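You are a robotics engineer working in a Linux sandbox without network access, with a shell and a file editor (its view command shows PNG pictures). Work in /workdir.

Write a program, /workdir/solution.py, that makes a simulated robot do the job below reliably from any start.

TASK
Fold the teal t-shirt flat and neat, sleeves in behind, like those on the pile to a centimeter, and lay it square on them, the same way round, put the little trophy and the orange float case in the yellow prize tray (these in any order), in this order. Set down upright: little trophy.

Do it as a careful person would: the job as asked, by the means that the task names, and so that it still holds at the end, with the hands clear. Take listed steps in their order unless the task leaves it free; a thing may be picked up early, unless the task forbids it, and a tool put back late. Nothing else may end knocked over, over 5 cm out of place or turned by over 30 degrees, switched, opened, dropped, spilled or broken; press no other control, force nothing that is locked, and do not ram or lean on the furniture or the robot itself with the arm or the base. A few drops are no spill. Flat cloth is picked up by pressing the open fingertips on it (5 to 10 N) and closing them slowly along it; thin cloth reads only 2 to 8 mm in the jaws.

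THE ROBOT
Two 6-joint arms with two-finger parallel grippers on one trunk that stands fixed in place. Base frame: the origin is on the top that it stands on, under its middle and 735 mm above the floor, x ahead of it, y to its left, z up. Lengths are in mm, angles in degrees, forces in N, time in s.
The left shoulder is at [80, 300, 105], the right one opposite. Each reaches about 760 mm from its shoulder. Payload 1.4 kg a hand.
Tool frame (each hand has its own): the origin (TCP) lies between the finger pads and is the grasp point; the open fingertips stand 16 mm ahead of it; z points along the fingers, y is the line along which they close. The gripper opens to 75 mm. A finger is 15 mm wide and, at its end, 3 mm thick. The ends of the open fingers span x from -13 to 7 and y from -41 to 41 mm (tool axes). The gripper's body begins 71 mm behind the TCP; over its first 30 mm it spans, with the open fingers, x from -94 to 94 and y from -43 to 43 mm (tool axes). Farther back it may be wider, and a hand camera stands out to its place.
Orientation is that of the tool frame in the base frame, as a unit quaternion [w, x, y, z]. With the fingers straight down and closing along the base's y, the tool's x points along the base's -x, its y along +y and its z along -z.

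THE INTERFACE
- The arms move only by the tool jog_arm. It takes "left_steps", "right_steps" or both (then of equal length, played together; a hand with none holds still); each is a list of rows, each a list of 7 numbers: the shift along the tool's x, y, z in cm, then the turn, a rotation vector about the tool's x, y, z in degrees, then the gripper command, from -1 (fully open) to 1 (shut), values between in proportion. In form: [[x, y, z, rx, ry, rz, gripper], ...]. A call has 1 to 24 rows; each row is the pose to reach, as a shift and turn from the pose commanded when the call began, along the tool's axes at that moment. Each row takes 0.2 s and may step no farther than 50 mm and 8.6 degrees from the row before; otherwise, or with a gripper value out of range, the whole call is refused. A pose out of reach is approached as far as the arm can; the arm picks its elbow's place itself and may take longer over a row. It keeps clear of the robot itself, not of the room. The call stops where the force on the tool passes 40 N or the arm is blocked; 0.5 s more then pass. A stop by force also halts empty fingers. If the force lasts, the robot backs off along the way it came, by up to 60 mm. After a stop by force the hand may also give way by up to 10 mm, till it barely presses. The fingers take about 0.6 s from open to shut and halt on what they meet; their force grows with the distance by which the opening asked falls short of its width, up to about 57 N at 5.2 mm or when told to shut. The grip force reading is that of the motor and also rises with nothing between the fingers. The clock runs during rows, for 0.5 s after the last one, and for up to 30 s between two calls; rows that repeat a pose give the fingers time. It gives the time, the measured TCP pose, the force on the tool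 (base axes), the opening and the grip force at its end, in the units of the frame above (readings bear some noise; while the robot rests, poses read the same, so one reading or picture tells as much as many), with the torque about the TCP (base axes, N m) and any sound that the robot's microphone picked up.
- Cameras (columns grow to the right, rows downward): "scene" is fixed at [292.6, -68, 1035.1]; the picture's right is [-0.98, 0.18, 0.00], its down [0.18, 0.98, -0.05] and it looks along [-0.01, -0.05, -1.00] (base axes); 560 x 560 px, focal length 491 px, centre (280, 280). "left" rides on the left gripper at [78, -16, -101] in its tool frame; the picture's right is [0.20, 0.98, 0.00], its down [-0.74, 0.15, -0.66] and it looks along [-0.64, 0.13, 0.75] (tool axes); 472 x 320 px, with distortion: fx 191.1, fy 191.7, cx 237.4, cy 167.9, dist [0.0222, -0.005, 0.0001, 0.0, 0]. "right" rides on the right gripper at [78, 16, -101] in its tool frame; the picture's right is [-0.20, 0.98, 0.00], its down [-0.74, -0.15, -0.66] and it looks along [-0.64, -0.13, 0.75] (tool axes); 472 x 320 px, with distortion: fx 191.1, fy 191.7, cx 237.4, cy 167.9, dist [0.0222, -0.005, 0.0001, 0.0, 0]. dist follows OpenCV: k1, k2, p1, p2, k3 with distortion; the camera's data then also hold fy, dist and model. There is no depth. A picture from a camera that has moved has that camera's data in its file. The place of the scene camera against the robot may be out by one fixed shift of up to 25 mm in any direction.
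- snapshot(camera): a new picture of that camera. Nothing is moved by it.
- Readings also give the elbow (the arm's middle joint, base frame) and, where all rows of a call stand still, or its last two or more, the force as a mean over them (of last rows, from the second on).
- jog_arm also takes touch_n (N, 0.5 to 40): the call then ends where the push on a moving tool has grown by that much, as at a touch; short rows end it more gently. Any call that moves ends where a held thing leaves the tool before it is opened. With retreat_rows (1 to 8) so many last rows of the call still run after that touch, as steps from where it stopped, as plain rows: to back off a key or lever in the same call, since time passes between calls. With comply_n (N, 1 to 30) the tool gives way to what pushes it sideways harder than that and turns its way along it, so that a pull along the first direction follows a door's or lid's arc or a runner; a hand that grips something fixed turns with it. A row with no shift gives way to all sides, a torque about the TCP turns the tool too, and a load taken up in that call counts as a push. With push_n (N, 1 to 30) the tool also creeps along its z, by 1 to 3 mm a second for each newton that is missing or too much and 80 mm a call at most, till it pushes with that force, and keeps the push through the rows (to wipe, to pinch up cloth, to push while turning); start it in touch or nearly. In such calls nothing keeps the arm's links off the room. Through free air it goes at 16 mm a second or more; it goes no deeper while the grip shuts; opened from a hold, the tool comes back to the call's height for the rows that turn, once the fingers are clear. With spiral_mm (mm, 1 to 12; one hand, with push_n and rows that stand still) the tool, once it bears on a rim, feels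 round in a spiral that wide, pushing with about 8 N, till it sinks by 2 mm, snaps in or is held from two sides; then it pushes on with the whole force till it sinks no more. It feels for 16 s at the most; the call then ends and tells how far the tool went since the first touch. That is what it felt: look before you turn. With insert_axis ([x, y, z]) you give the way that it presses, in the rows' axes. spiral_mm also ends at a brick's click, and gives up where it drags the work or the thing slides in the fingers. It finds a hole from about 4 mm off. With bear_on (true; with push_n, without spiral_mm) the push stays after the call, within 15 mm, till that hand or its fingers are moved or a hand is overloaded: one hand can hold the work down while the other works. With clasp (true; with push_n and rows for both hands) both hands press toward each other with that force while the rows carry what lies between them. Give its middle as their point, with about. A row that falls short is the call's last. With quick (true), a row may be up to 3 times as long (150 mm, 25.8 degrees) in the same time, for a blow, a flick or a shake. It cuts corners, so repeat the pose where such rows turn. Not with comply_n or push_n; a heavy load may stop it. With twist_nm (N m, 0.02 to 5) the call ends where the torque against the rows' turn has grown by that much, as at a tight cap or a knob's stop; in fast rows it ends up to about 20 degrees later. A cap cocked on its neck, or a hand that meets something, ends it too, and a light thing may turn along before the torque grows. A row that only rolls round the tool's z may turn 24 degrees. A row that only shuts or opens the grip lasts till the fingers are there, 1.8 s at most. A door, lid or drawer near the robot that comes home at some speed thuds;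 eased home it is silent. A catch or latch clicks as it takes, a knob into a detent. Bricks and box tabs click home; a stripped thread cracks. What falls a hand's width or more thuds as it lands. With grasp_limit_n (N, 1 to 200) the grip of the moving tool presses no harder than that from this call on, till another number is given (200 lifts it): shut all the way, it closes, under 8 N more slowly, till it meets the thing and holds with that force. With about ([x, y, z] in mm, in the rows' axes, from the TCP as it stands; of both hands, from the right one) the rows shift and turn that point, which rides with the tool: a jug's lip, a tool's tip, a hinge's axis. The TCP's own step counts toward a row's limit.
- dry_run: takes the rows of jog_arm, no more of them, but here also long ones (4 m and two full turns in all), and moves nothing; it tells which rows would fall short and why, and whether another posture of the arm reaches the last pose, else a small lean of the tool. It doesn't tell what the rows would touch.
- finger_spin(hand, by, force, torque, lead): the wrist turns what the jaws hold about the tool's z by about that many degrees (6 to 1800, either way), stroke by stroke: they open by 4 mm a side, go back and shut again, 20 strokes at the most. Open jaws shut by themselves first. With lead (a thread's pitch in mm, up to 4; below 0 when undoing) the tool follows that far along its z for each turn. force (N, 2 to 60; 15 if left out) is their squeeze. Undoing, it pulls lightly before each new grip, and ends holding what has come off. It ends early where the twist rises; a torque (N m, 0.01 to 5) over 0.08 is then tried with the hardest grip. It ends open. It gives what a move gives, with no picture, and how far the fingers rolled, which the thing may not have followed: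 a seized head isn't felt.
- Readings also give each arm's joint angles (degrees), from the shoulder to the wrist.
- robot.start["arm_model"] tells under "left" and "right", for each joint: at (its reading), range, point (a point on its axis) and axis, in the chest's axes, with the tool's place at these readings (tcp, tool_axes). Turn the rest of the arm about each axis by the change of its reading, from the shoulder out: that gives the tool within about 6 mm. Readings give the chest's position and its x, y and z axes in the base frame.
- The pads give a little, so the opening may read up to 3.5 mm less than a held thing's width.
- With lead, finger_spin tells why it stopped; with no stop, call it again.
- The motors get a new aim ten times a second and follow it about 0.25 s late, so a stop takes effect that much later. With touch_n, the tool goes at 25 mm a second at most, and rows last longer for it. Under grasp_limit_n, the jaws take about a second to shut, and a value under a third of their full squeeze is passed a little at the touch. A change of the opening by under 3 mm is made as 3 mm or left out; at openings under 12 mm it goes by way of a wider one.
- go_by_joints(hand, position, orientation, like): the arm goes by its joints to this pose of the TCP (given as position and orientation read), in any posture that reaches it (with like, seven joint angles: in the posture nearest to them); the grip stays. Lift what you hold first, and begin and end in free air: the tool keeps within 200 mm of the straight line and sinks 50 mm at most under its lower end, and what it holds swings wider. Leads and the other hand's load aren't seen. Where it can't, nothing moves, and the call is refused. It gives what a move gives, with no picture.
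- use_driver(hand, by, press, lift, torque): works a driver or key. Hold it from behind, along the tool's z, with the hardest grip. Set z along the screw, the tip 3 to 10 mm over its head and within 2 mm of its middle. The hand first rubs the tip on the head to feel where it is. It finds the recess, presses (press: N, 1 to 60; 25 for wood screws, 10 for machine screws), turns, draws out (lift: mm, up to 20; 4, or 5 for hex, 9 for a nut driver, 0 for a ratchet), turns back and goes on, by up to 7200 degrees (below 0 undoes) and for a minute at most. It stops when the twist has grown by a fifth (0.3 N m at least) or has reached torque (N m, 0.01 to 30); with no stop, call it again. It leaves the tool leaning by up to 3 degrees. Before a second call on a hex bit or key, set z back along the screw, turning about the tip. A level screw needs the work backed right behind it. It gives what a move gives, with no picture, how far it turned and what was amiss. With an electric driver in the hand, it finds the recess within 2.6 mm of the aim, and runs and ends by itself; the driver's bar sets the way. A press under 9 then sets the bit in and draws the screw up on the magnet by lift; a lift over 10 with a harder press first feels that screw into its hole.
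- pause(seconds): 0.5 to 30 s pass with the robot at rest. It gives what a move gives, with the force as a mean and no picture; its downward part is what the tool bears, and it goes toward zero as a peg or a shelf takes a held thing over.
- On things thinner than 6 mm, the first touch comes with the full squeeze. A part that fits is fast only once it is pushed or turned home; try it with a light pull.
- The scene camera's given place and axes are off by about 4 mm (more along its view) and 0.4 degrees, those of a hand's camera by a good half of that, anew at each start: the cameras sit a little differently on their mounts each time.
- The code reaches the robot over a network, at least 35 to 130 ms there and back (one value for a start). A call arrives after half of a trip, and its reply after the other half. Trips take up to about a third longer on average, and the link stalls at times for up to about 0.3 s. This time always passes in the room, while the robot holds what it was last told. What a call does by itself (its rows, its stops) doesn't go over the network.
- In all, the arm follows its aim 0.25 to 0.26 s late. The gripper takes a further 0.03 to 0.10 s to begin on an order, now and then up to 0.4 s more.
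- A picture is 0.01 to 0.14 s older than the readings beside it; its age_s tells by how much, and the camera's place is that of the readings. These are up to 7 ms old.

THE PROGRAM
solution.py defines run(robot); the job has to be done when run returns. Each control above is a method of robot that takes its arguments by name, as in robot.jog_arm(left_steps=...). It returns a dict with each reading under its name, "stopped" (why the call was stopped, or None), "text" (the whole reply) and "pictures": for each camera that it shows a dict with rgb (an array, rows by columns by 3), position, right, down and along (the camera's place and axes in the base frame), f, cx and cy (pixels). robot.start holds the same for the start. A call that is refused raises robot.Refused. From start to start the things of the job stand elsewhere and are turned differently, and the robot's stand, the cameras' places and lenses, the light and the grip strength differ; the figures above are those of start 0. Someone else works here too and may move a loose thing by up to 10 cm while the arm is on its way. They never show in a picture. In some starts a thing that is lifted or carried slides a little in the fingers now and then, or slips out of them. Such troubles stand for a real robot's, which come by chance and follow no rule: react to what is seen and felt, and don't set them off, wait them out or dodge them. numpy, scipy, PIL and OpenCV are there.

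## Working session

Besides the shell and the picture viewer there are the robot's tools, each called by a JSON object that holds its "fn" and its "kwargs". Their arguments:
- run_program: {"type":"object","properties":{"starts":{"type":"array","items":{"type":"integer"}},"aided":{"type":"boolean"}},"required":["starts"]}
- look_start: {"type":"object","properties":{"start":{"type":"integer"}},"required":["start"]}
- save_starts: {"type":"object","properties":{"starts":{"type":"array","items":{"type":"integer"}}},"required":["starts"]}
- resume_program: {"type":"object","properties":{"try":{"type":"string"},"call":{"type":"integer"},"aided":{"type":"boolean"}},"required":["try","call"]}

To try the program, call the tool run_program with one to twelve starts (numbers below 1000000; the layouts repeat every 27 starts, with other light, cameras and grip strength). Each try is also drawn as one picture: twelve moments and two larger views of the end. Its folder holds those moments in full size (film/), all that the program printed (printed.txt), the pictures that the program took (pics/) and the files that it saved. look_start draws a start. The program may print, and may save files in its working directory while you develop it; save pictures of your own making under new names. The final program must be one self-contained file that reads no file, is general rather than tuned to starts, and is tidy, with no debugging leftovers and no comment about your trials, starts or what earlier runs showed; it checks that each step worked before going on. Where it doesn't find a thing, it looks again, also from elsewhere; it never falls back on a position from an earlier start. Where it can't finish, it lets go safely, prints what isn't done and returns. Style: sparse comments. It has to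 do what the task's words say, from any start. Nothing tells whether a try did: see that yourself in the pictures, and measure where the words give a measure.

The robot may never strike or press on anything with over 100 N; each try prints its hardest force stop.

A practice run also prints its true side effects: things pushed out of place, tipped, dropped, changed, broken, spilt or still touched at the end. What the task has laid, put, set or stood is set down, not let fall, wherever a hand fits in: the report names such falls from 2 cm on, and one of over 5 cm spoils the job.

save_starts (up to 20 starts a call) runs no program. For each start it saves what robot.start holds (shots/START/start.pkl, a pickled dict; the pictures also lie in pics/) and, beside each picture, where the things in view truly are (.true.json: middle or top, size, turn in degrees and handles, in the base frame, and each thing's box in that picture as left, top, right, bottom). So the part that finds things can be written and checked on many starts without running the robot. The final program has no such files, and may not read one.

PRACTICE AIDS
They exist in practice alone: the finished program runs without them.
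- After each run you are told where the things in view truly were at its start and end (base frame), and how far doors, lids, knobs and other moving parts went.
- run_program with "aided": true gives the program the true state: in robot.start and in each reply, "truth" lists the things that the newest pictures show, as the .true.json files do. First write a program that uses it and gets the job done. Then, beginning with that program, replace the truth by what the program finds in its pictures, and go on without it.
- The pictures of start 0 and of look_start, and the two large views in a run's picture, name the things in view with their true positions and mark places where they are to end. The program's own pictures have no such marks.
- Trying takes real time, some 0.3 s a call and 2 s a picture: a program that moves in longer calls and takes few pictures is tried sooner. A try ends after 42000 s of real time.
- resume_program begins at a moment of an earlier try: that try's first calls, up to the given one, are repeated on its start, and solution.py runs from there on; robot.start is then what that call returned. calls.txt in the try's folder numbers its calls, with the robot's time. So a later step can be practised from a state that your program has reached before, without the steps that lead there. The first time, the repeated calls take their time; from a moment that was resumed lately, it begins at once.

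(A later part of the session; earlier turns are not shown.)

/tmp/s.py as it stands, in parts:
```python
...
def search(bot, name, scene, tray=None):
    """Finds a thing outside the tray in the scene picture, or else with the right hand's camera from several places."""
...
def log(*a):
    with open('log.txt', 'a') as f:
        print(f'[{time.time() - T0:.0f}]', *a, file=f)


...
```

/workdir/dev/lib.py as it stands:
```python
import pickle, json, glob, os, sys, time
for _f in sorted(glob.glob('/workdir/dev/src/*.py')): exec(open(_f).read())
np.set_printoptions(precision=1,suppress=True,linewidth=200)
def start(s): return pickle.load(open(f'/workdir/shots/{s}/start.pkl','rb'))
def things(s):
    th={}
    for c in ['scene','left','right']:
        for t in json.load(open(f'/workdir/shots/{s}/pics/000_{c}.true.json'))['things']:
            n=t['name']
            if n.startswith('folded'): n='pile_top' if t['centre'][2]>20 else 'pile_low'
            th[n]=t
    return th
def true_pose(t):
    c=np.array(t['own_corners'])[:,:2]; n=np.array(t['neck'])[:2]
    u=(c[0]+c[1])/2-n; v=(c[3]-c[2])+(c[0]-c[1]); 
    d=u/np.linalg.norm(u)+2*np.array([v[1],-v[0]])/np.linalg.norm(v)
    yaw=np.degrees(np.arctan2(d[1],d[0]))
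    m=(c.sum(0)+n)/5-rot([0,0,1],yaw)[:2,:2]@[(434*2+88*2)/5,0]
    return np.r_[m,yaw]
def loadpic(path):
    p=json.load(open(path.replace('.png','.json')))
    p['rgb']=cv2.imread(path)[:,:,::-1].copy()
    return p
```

```bash
cd /workdir; cat dev/f2.py; python3 dev/f2.py 052 2>&1 | head -40; cat dev/ol.py
```

```text
import sys,glob,re,numpy as np
np.set_printoptions(precision=0,suppress=True,linewidth=200)
import warnings; warnings.simplefilter('ignore')
def arr(s): return np.array([float(x) for x in s.split()])
for r in sys.argv[1:]:
  for d in sorted(glob.glob(f'/workdir/runs/{r}_start*')):
    L=[re.sub(r'^\[\d+\] ','',l) for l in open(d+'/log.txt')]
    gi=[i for i,l in enumerate(L) if l.startswith('grips')]; fi=[i for i,l in enumerate(L) if l.startswith('fold ')]
    if len(fi)<2: continue
    out=[]
    W=0
    for g,f in zip(gi,fi):
        seg=L[g:f+1]
        tr=[arr(re.search(r'\[(.*?)\]',l).group(1)) for l in [[l for l in L[:g] if l.startswith('track')][-1]]+seg if l.startswith('track')] if any(l.startswith('track') for l in L[:g]) else None
        ov=[arr(re.search(r'\[(.*?)\]',l).group(1)) for l in seg if l.startswith('over')]
        ends=arr(re.findall(r'\[(.*?)\]',L[g])[1])
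        top=re.search(r"'top_z': ([\d.]+)",[l for l in seg if l.startswith('flap')][0]).group(1)
        side=int(L[f].split()[1]); v=np.abs(arr(re.search(r'\[(.*?)\]',L[f]).group(1))); W=W+v
        sl=(tr[-1]-tr[0])*[1,-side,-side] if tr else np.zeros(3)
        out.append(f"s{side:2d} e{ends[1]:3.0f} ov{np.nanmean(ov[0][6:10]) if ov else np.nan:4.0f} sl{sl[0]:3.0f},{sl[1]:3.0f},{sl[2]:4.1f} top{float(top):3.0f}")
    t=[re.search(r'top ([\d.]+)',l).group(1) for l in L if 'STATE packet' in l]
    print(d[-11:].rjust(11),' | '.join(out),'W',W[[1,5,8,10]],'pk',t[-1] if t else '')
/052_start0 s-1 e 34 ov   2 sl 12,-12, 1.1 top 20 | s 1 e 20 ov   5 sl  9, -6,-0.9 top 29 W [180. 179. 179. 174.] pk 33.0
052_start11 s 1 e 34 ov   7 sl  9, -6,-1.4 top 26 | s-1 e 16 ov   3 sl  6,-15, 3.4 top 24 W [179. 180. 178. 174.] pk 32.0
052_start12 s 1 e 35 ov nan sl  4, -8, 0.1 top 20 | s-1 e 22 ov  -9 sl 14,-17, 1.7 top 34 W [169. 172. 164. 159.] pk 44.0
052_start14 s 1 e 31 ov   3 sl 10,-11, 1.5 top 23 | s-1 e 22 ov  11 sl 14,-11, 1.1 top 29 W [171. 177. 178. 176.] pk 35.0
052_start16 s 1 e 31 ov  -2 sl  5, -5,-0.5 top 23 | s-1 e 22 ov   2 sl 18,-19, 5.1 top 24 W [178. 178. 175. 169.] pk 33.0
052_start19 s-1 e 32 ov  12 sl  7,-16, 0.6 top 19 | s 1 e 39 ov   9 sl 11,-19, 3.6 top 27 W [174. 175. 176. 172.] pk 32.0
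052_start20 s-1 e 34 ov   4 sl 11,-10, 0.7 top 19 | s 1 e 26 ov  -8 sl  3, -9, 0.8 top 31 W [176. 170. 164. 164.] pk 49.0
052_start22 s 1 e 34 ov -10 sl  6, -8, 0.1 top 31 | s-1 e 39 ov   5 sl 19,-16, 5.0 top 28 W [188. 180. 178. 173.] pk 37.0
052_start24 s 1 e 33 ov   0 sl  4, -6,-0.4 top 21 | s-1 e 26 ov nan sl  8,-12, 1.4 top 22 W [178. 177. 173. 166.] pk 33.0
/052_start6 s 1 e 33 ov   5 sl  4,-13, 0.5 top 22 | s-1 e 28 ov  -1 sl 23,-25, 5.3 top 33 W [178. 178. 176. 170.] pk 38.0
/052_start7 s 1 e 34 ov   4 sl  6, -8,-1.6 top 26 | s-1 e 24 ov   4 sl 19,-24, 5.5 top 26 W [175. 178. 178. 175.] pk 32.0
/052_start9 s-1 e 34 ov   3 sl 10, -5,-2.0 top 19 | s 1 e 23 ov  -5 sl  6,-11, 1.6 top 31 W [187. 176. 164. 161.] pk 40.0
# ol.py RUN starts : outline of the t-shirt on the pile, in the true pile's frame
import sys,re; _a=sys.argv; sys.argv=_a[:1]
exec(open('/workdir/dev/vw.py').read())
def lv(f):
    v=loadv(f); d=pickle.load(open(f[:-4]+'.pkl','rb')); v.free=d['free'].astype(np.float32); v.all=d['all']; return v
def sil(views,fr,pts,nrm,z,lo=0.12,hi=0.7):
    tot,w=np.zeros((2,len(pts))); P_=placed(fr,pts); N=placed(np.r_[0,0,fr[2]],nrm)
    for v in views:
        slant=-((v.pos[:2]-P_)*N).sum(1)/(v.pos[2]-z)
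        f,ok=find_edges(v,P_,N,z,26); ok&=(slant>lo)&(slant<hi)
        tot+=np.where(ok,((v.ground(f,z)[:,:2]-P_)*N).sum(1),0); w+=ok
    return tot/np.where(w>0,w,np.nan)
if __name__=='__main__':
  ims=[]
  for s in _a[2:]:
    d=f'/workdir/runs/{_a[1]}_start{s}/'; fs=sorted(glob.glob(d+'v/*l_packet.png'),key=lambda f:int(os.path.basename(f).split('_')[0]))[-int(os.environ.get('N',5)):]
    views=[lv(f) for f in fs]; a=views[-1].all; p=a['folded teal t-shirtTrue']; fr=np.r_[p['centre'][:2],p['yaw']-90]; t=a['teal t-shirtFalse']
    us=np.arange(-85,100,5.); vs=np.arange(-80,81,4.); o=np.ones_like
    z=float(os.environ.get('Z',58))
    L=94+sil(views,fr,np.c_[us,94*o(us)],np.c_[0*us,o(us)],z); R=-94-sil(views,fr,np.c_[us,-94*o(us)],np.c_[0*us,-o(us)],z)
    F=108+sil(views,fr,np.c_[108*o(vs),vs],np.c_[o(vs),0*vs],z); C=-108-sil(views,fr,np.c_[-108*o(vs),vs],np.c_[-o(vs),0*vs],52)
    im=np.full((300,290,3),255,np.uint8); px=lambda u,v:(int(round(v+145)),int(round(u+150)))
    cv2.rectangle(im,px(-114.5,-94.5),px(114.5,94.5),(0,0,255),1)
    for u,v in np.vstack([np.c_[us,L],np.c_[us,R],np.c_[F,vs],np.c_[C,vs]]):
        if np.isfinite(u+v): cv2.circle(im,px(u,v),1,(120,80,0),-1)
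    for c in t['corners']+[t['neck'],t['centre']]: cv2.circle(im,px(*local(fr,np.array(c))),3,(0,150,0),1)
    cv2.putText(im,s,(130,120),0,.6,(0,0,0)); ims.append(im)
    sl=lambda x,y:np.degrees(slope(x,y)) if np.isfinite(y).sum()>3 else np.nan
    log_=open(d+'log.txt').read(); pk=np.array(re.findall(r'\] packet \[(.*?)\]',log_)[-1].split(),float)
    print(s.rjust(3),'L %4.0f/%4.0f R %4.0f/%4.0f W %4.0f F %4.0f C %4.0f len %4.0f | yawL %5.1f yawR %5.1f yawF %5.1f'%(np.nanmedian(L),np.nanmax(L),np.nanmedian(R),np.nanmin(R),np.nanmedian(L)-np.nanmedian(R),np.nanpercentile(F,80),np.nanmin(C),np.nanpercentile(F,80)-np.nanmin(C),sl(us,L),sl(us,R),-sl(vs,F)),
      '| before',np.round(local(fr,pk)),round(wrapped(pk[2]-fr[2]),1),'gap',re.findall(r'edge gap (\S+)',log_)[-1],'centre',np.round(local(fr,np.array(t['centre']))),'top',t['top_z'])
  sheet(ims,6)
```

```bash
cd /workdir; for r in 051_start11 052_start19; do echo $r; grep -E "\] (track|grips|pulls)" runs/$r/log.txt | cut -c1-90; done; grep -hE "\] track" runs/05[12]_start*/log.txt | awk '{print $(NF-1), $NF}' | awk '$1 !~ /\]/ && $1<0.3' | sort | tr '\n' ';'; cat dev/fake.py | head -60
```

```text
051_start11
[351] track [ 77.  -49.7   1.4] 0.9
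[689] grips [239.2 144.2] ends [-33.2  41.8]
[788] track [ 83.  -43.3   2.8] 0.61
[889] track [ 83.5 -41.2   2.5] 0.46
[977] track [ 83.6 -38.    2.1] 0.41
[1023] track [ 83.8 -37.3   2. ] 0.37
[1023] pulls [5.3 3.3]
[1050] track [ 83.8 -37.6   2. ] 0.37
[1050] pulls [1.5 0. ]
[1137] track [ 81.5 -47.    3.4] 0.78
[1329] track [83.7 55.1 -0.6] 0.65
[1431] grips [238.1 146.7] ends [-40.1  25. ]
[1516] track [87.2 46.2  0.3] 0.4
[1603] track [95.4 43.2 -0.3] 0.17
[1672] track [91.9 60.2  3.8] 0.16
[1751] track [91.9 60.2  3.8] 0.0
[1751] pulls [26. 26.]
[1787] track [91.9 60.2  3.8] 0.0
[1787] pulls [12.  0.]
[1815] track [91.9 60.2  3.8] 0.0
[1911] track [99.9 35.9  5.8] 0.49
[2035] corners [ 16.6 100.5] [ 12.8 -67.1] grips [37.2 78.6] [ 33.1 -44.6] middle 8.875662
052_start19
[930] track [76.3 54.8 -0.4] 0.66
[1439] grips [237.8 148.9] ends [-36.8  32.1]
[1580] track [82.7 41.5  0.2] 0.33 0
[1659] track [84.  41.2  0.9] 0.3 0
[1728] track [83.7 40.8  0.5] 0.21 0
[1788] track [82.4 37.2 -0.1] 0.16 0
[1788] pulls [16. 16.]
[1831] track [82.5 35.8  0. ] 0.13 0
[1831] pulls [4. 4.]
[1874] track [82.4 35.8 -0. ] 0.12 0
[1978] track [83.3 38.5  0.2] 0.39
[2162] track [ 77.2 -56.6  -0.3] 0.62
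[2316] grips [238.3 147.9] ends [-17.3  39.1]
[2409] track [ 83.5 -47.5  -0.4] 0.44 31
[2492] track [ 89.7 -42.1  -2.4] 0.37 28
[2564] track [ 90.5 -38.8  -3.4] 0.38 38
[2622] track [ 90.6 -37.4  -3.9] 0.28 29
[2622] pulls [12.7 16.4]
[2670] track [ 90.8 -37.2  -4.1] 0.19 19
[2670] pulls [2.4 0. ]
[2784] track [ 88.1 -37.7  -3.9] 0.84
[2944] corners [18.9 95.4] [ 16.2 -76.4] grips [39.  73.6] [ 35.5 -52. ] middle 16.9335004
0.0 0;0.0 0;0.03 0;0.07 7;0.08 8;0.1 10;0.11 8;0.12 0;0.13 0;0.13 4;0.13 9;0.13 9;0.14 15;0.15 12;0.15 16;0.15 16;0.16 0;0.16 17;0.18 15;0.19 16;0.19 19;0.2 20;0.21 0;0.21 17;0.22 23;0.23 2;0.23 2;0.25 0;0.25 11;0.25 3;0.25 4;0.26 2;0.26 22;0.26 22;0.26 27;0.28 28;0.28 29;0.28 5;0.29 28;0.29 30;# runs solution.py against a kinematic stand-in (pictures are rendered teal outlines) to catch plain bugs
import sys,os; exec(open('/workdir/dev/lib.py').read())
os.environ['FAKE']='1'
_t=open('/workdir/dev/t8.py').read(); exec(_t[_t.index('def segs'):_t.index("if __name__")])
class Refused(Exception): pass
class Fake:
    Refused=Refused
    def __init__(s,n):
        s.start=start(n); s.th=things(n); s.pose=true_pose(s.th['teal t-shirt']); s.r=dict(s.start); s.arm={h:Arm(s.start,h) for h in('left','right')}
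        s.cmd={h:(np.array(s.r[h+'_position']),from_quat(s.r[h+'_orientation'])) for h in s.arm}; s.c0=dict(s.cmd); s.r['stopped']=None; s.r['text']=''; s.calls=0
    def set(s,h,p,R,g=None):
        s.cmd[h]=(p,R); p=p.copy(); p[2]=max(p[2],-R[2,2]*16)
        q,ok=s.arm[h].inverse(p,R,np.array(s.r[h+'_joint angles'])[Arm.JOINTS])
        if not ok: q,ok=s.arm[h].inverse(p,R)
        if not ok: print('FAKE: unreachable',h,p)
        a=np.zeros(7); a[Arm.JOINTS]=q; s.r=dict(s.r); s.r.update({h+'_position':p.tolist(),h+'_orientation':to_quat(R),h+'_joint angles':a.tolist()})
        if g is not None: s.r[h+'_finger_gap']=max(3.5,37.5*(1-g))
    def go_by_joints(s,hand,position,orientation,like=None):
        s.calls+=1; s.r['t']+=1.2; s.set(hand,np.array(position),from_quat(orientation)); return s.r
    def jog_arm(s,**kw):
        s.calls+=1
        for h in s.arm:
            rows=kw.get(h+'_steps')
            if not rows: continue
            assert 1<=len(rows)<=24; p0,R0=s.cmd[h]; pp,Rp=p0,R0; k=3 if kw.get('quick') else 1
            for r in rows:
                p,R=p0+R0@np.array(r[:3])*10,R0@turn(np.array(r[3:6]))
                if np.linalg.norm(p-pp)>50*k or np.linalg.norm(turn_vector(R@Rp.T))>8.6*k: raise Refused(f'step {np.linalg.norm(p-pp)} {np.linalg.norm(turn_vector(R@Rp.T))}')
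                pp,Rp=p,R; s.set(h,p,R,r[6])
            s.r['t']+=.2*len(rows)+.5
        s.clash(); return s.r
    def clash(s):
        q={h:np.array(s.r[h+'_joint angles'])[Arm.JOINTS] for h in s.arm}
        n=near(s.arm['left'],q['left'],s.arm['right'],q['right'],1)[0]
        if n[0]<112: print('FAKE near',s.calls,n,np.round(s.cmd['left'][0]),np.round(s.cmd['right'][0]))
    def dry_run(s,**kw): return dict(text='every row is in reach')
    def pause(s,seconds): return s.r
    def snapshot(s,camera):
        pic=dict(s.start['pictures'][camera])
        if camera!='scene':
            p0,R0=s.c0[camera]; p,R=np.array(s.r[camera+'_position']),from_quat(s.r[camera+'_orientation']); Q=R@R0.T
            pic['position']=p+Q@(np.array(pic['position'])-p0)
            for k in('right','down','along'): pic[k]=Q@np.array(pic[k])
            v=View(pic); h,w=v.light.shape; uv=np.stack(np.meshgrid(np.arange(w),np.arange(h)),-1)
            g=local(s.pose,v.ground(uv,2)).astype(np.float32)
            m=np.full((1200,1200,3),150,np.uint8); cv2.fillPoly(m,[np.round((OUTLINE+600)*16).astype(np.int32)],(50,130,135),cv2.LINE_AA,4)
            pic['rgb']=cv2.remap(m,g[...,0]+600,g[...,1]+600,cv2.INTER_LINEAR,borderMode=cv2.BORDER_REPLICATE)
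        return dict(pictures={camera:pic},truth=list(s.th.values()))
if __name__=='__main__':
    for n in sys.argv[1:]:
        os.makedirs('/tmp/fake',exist_ok=True); os.chdir('/tmp/fake'); os.system('rm -rf log.txt v')
        g={}; exec(open('/workdir/solution.py').read(),g); f=Fake(int(n)); g['run'](f)
        print(n,'calls',f.calls,'t',round(f.r['t'])); os.system("grep -v ' t=\\|pic \\|centre' log.txt | cut -c1-150")
```

```bash
cd /workdir; python3 - <<'E'
import glob,re
for f in sorted(glob.glob('runs/05[12]_start*/log.txt')):
    L=open(f).read().split('\n')
    for i,l in enumerate(L):
        if '] set [' in l:
            prev=[x for x in L[max(0,i-4):i] if ' t=' in x][-3:]
            out=[]
            for x in prev:
                a=re.search(r'aim=\[(.*?)\]',x).group(1).split(); d=re.search(r' d=\[(.*?)\]',x).group(1).split(); F=re.search(r' F=\[(.*?)\]',x).group(1).split()
                out.append('%5.1f%+5.1f F%5.1f'%(float(a[2]),float(d[2]),float(F[2])))
            print(f[5:16],' | '.join(out),l.split('set')[1][-30:])
E
```

```text
051_start1/  39.6 -1.3 F -0.5 |  19.6 +1.8 F  1.2 |   6.6 +0.4 F  0.8  [-0.2 -1.1 -0.6] 33.4
051_start1/  37.3 +1.8 F  1.2 |  17.3 +2.4 F  2.8 |   4.3 -0.6 F  2.2  [-2.2  1.1 -1.6] 33.5
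051_start11  37.7 +0.2 F  1.2 |  17.7 +1.2 F  3.1 |   4.7 +2.3 F  4.8  [-1.1 -0.5  1.3] 33.6
051_start13  39.1 +1.9 F  0.2 |  19.1 +1.9 F  1.5 |   6.1 +0.7 F  3.8  [-1.1  0.7 -0.3] 33.5
051_start13  39.1 -0.3 F -2.0 |  19.1 +1.4 F  1.4 |   6.1 +0.9 F  3.4  [-1.   1.  -0.1] 33.5
051_start17  37.1 +0.2 F  0.4 |  17.1 +0.8 F  2.0 |   4.1 +2.1 F  4.5  [ 0.6 -0.1  1.1] 33.4
051_start17  34.6 -0.0 F -2.2 |  14.6 +4.5 F  1.7 |   1.6+12.3 F 15.1  [-4.1  1.9 11.3] 33.4
051_start19  37.7 -1.7 F -0.3 |  17.7 +0.6 F  0.9 |   4.7 +1.2 F  0.5  [-0.5 -0.1  0.2] 33.5
051_start19  38.7 +0.0 F  1.1 |  18.7 +1.0 F  0.8 |   5.7 +2.6 F  5.3  [-0.9 -0.4  1.6] 49.6
051_start2/  37.8 -0.7 F  0.6 |  17.8 +1.0 F  1.0 |   4.8 +1.6 F  3.7  [0.3 0.7 0.6] 33.8
051_start2/  37.3 -0.8 F  1.7 |  17.3 +0.3 F  4.1 |   4.3 +2.2 F  3.6  [-0.1 -0.2  1.2] 33.5
051_start23  34.8 -1.7 F  0.3 |  14.8 -0.5 F  2.2 |   1.8 +2.2 F  4.9  [ 0.3 -0.6  1.2] 33.5
051_start23  33.5 +0.3 F  1.7 |  13.5 -1.6 F  2.0 |   0.5 +3.7 F  6.1  [-0.8 -1.   2.7] 33.5
051_start26  39.1 -0.2 F  0.4 |  19.1 +1.7 F  3.1 |   6.1 +1.2 F  2.1  [ 0.1 -0.3  0.2] 33.5
051_start26  38.0 -0.2 F  2.1 |  18.0 -0.2 F  2.1 |   5.0 +2.1 F  8.3  [-1.8  1.3  1.1] 49.5
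051_start3/  39.0 +0.2 F  0.1 |  19.0 +1.6 F  1.7 |   6.0 +1.4 F  3.7  [-1.  -0.7  0.4] 33.6
051_start3/  40.1 -0.2 F  1.1 |  16.1 +2.6 F  1.9 |   3.1 -1.2 F  2.1  [-0.7  1.  -2.2] 33.3
051_start3/  39.3 -2.9 F -0.3 |  15.3 -0.9 F  0.5 |   2.3 +0.5 F  2.1  [ 0.1 -0.2 -0.5] 33.6
051_start3/  38.2 -3.0 F  3.3 |  14.2 +0.2 F  0.7 |   1.2 +0.1 F  3.2  [-1.2  0.7 -0.9] 33.6
051_start3/  39.4 -1.8 F  0.1 |  15.4 +1.3 F  0.1 |   2.4 +0.5 F  1.4  [-1.   0.3 -0.5] 33.3
051_start3/  38.4 -3.1 F  1.8 |  14.4 +1.7 F  2.4 |   1.4 +0.3 F  0.1  [ 1.2  1.6 -0.7] 33.6
051_start3/  39.0 -1.6 F  0.3 |  15.0 +1.1 F  1.9 |   2.0 +0.6 F  1.8  [-0.3  0.5 -0.4] 33.3
051_start4/  38.6 -3.7 F  1.5 |  18.6 -0.5 F -0.3 |   5.6 +3.0 F  3.6  [0.7 0.1 2. ] 33.5
051_start4/  36.1 -0.8 F  3.2 |  16.1 +1.0 F  2.6 |   3.1 +1.1 F  3.9  [0.9 0.8 0.1] 33.6
051_start5/  35.7 +0.5 F  0.5 |  15.7 +0.2 F  3.3 |   2.7 +2.7 F  6.5  [ 0.1 -0.7  1.7] 33.6
051_start5/  35.0 -1.6 F -1.3 |  15.0 -0.1 F  0.6 |   2.0 +5.2 F 12.7  [ 0.5 -0.2  4.2] 33.6
051_start8/  37.1 -1.4 F -0.3 |  17.1 +1.1 F  1.3 |   4.1 +1.6 F  3.7  [1.  0.7 0.6] 33.6
051_start8/  36.8 +0.3 F  1.1 |  16.8 +2.1 F  1.7 |   3.8 +1.3 F  5.1  [-2.2  0.5  0.3] 49.6
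052_start0/  38.3 +0.6 F  1.4 |  18.3 +1.0 F  1.0 |   5.3 +0.5 F  1.1  [-1.4 -0.3 -0.5] 33.5
052_start0/  39.2 -0.3 F  1.6 |  19.2 +0.7 F  2.0 |   6.2 +0.8 F  0.5  [-0.9  0.6 -0.2] 33.5
052_start11  36.9 -1.5 F -0.3 |  16.9 +1.4 F  1.6 |   3.9 +3.3 F  3.0  [ 1.1 -0.2  2.3] 33.5
052_start11  37.6 -0.7 F  0.3 |  17.6 -0.1 F  1.8 |   4.6 +2.4 F  6.0  [-0.5  0.3  1.4] 33.6
052_start12  35.0 -0.6 F  1.4 |  15.0 +1.9 F  0.6 |   2.0 +2.1 F  3.6  [-0.4  0.   1.1] 33.4
052_start12  38.5 +0.8 F  0.9 |  18.5 +1.0 F  1.5 |   5.5 +2.2 F  3.8  [-1.1  0.9  1.2] 49.6
052_start14  35.6 -0.4 F  0.7 |  15.6 -0.9 F  3.9 |   2.6 +2.4 F  7.5  [ 0.2 -0.3  1.4] 33.6
052_start14  31.8 -2.2 F  0.4 |  11.8 -1.5 F  1.6 |  -1.2 +3.7 F  7.7  [0.5 0.6 2.7] 33.6
052_start16  37.2 -1.1 F  2.4 |  17.2 -0.7 F  0.8 |   4.2 +2.7 F  3.8  [-0.6 -1.1  1.7] 33.7
052_start16  37.9 -0.5 F -0.1 |  17.9 +0.5 F  2.2 |   4.9 +1.5 F  4.3  [ 1.4 -1.7  0.5] 33.7
052_start19  37.7 -1.4 F  0.8 |  17.7 -0.2 F  1.1 |   4.7 +1.7 F  3.5  [0.3 0.2 0.7] 33.5
052_start19  37.2 -0.6 F  1.2 |  17.2 +0.2 F  1.0 |   4.2 +3.9 F  5.5  [-0.3 -1.3  2.9] 49.6
052_start20  34.8 -0.6 F  1.0 |  14.8 +0.6 F -1.7 |   1.8 +1.5 F  5.8  [0.7 1.  0.5] 33.7
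052_start20  35.0 +0.5 F  1.1 |  15.0 +5.0 F  8.2 |   2.0+14.7 F 18.5  [-1.5  1.  13.7] 33.3
052_start20  35.0 +1.3 F  0.4 |  15.0 +3.4 F  5.7 |   2.0+14.5 F 23.7  [-0.8  1.  13.5] 33.3
052_start20  35.0 +1.9 F  1.3 |  11.0 +3.3 F  2.2 |  -2.0+14.6 F  7.8  [-1.2 -0.5 13.6] 33.3
052_start22  35.8 -0.8 F  3.0 |  15.8 -0.5 F  0.7 |   2.8 +1.0 F  4.6  [ 0.2  0.4 -0. ] 33.6
052_start22  38.3 -0.8 F  0.4 |  18.3 -0.9 F  0.1 |   5.3 +1.2 F  3.8  [-0.  -0.5  0.2] 33.6
052_start24  37.0 -1.2 F  1.3 |  17.0 +0.5 F  1.9 |   4.0 +1.8 F  1.4  [0.5 1.2 0.8] 33.6
052_start24  35.7 -0.5 F  3.3 |  15.7 +0.3 F  2.3 |   2.7 +1.4 F  6.1  [-0.   0.8  0.4] 33.6
052_start6/  36.0 +0.7 F  1.6 |  16.0 +2.6 F  0.0 |   3.0 +1.0 F  2.9  [-0.4 -0.8 -0. ] 33.5
052_start6/  36.8 -1.9 F  0.3 |  16.8 +0.8 F  1.4 |   3.8 +0.7 F  4.4  [-1.7  0.7 -0.3] 33.4
052_start7/  39.4 -1.3 F  0.2 |  19.4 +1.1 F -0.7 |   6.4 +0.5 F  3.3  [-0.5  0.3 -0.5] 33.6
052_start7/  40.9 -0.2 F  1.1 |  20.9 +1.7 F  2.9 |   7.9 +0.7 F  1.1  [-1.3  0.9 -0.3] 33.6
052_start9/  36.6 +0.4 F -0.9 |  16.6 +2.0 F  4.1 |   3.6 +0.9 F  4.2  [ 0.8 -0.3 -0.1] 33.4
052_start9/  37.7 +0.8 F  1.2 |  17.7 +1.1 F  2.8 |   4.7 +1.3 F  5.8  [-2.3  0.   0.3] 33.6
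```

```bash
cd /workdir; for r in 043 045 051 052; do for f in runs/${r}_start*/log.txt; do n=$(grep -c "left the tool" $f); if [ $n -gt 0 ]; then echo "$f"; grep -B0 "t=.*left the tool" $f | sed -E 's/ d=.*gap=/ gap=/' | cut -c1-110; fi; done; done 2>&1 | head -60
```

```text
runs/043_start23/log.txt
[727]  t=74.7 r aim=[501.2  68.2  48. ] gap=2.1 gf=52.6 stopped in row 5 (left hand): the held thing left the 
[727]  t=74.7 l aim=[180.5  29.8  95. ] gap=0.0 gf=41.0 stopped in row 5 (left hand): the held thing left the 
--
[1004]  t=99.7 r aim=[ 424.3 -417.3   39. ] gap=28.8 gf=16.2 stopped in row 3 (right hand): the held thing lef
--
[1097]  t=126.4 r aim=[ 292.  -365.7   40.1] gap=26.3 gf=15.3 stopped in row 5 (right hand): the held thing le
runs/045_start0/log.txt
[5135]  t=338.4 r aim=[ 572.5 -217.6   43.6] gap=28.5 gf=16.4 stopped in row 3 (right hand): the held thing le
runs/051_start11/log.txt
[4173]  t=254.6 r aim=[ 405.7 -268.1   40.5] gap=28.4 gf=15.7 stopped in row 3 (right hand): the held thing le
--
[4304]  t=289.1 r aim=[ 366.1 -350.6   40.6] gap=28.4 gf=16.4 stopped in row 14 (right hand): the held thing l
```

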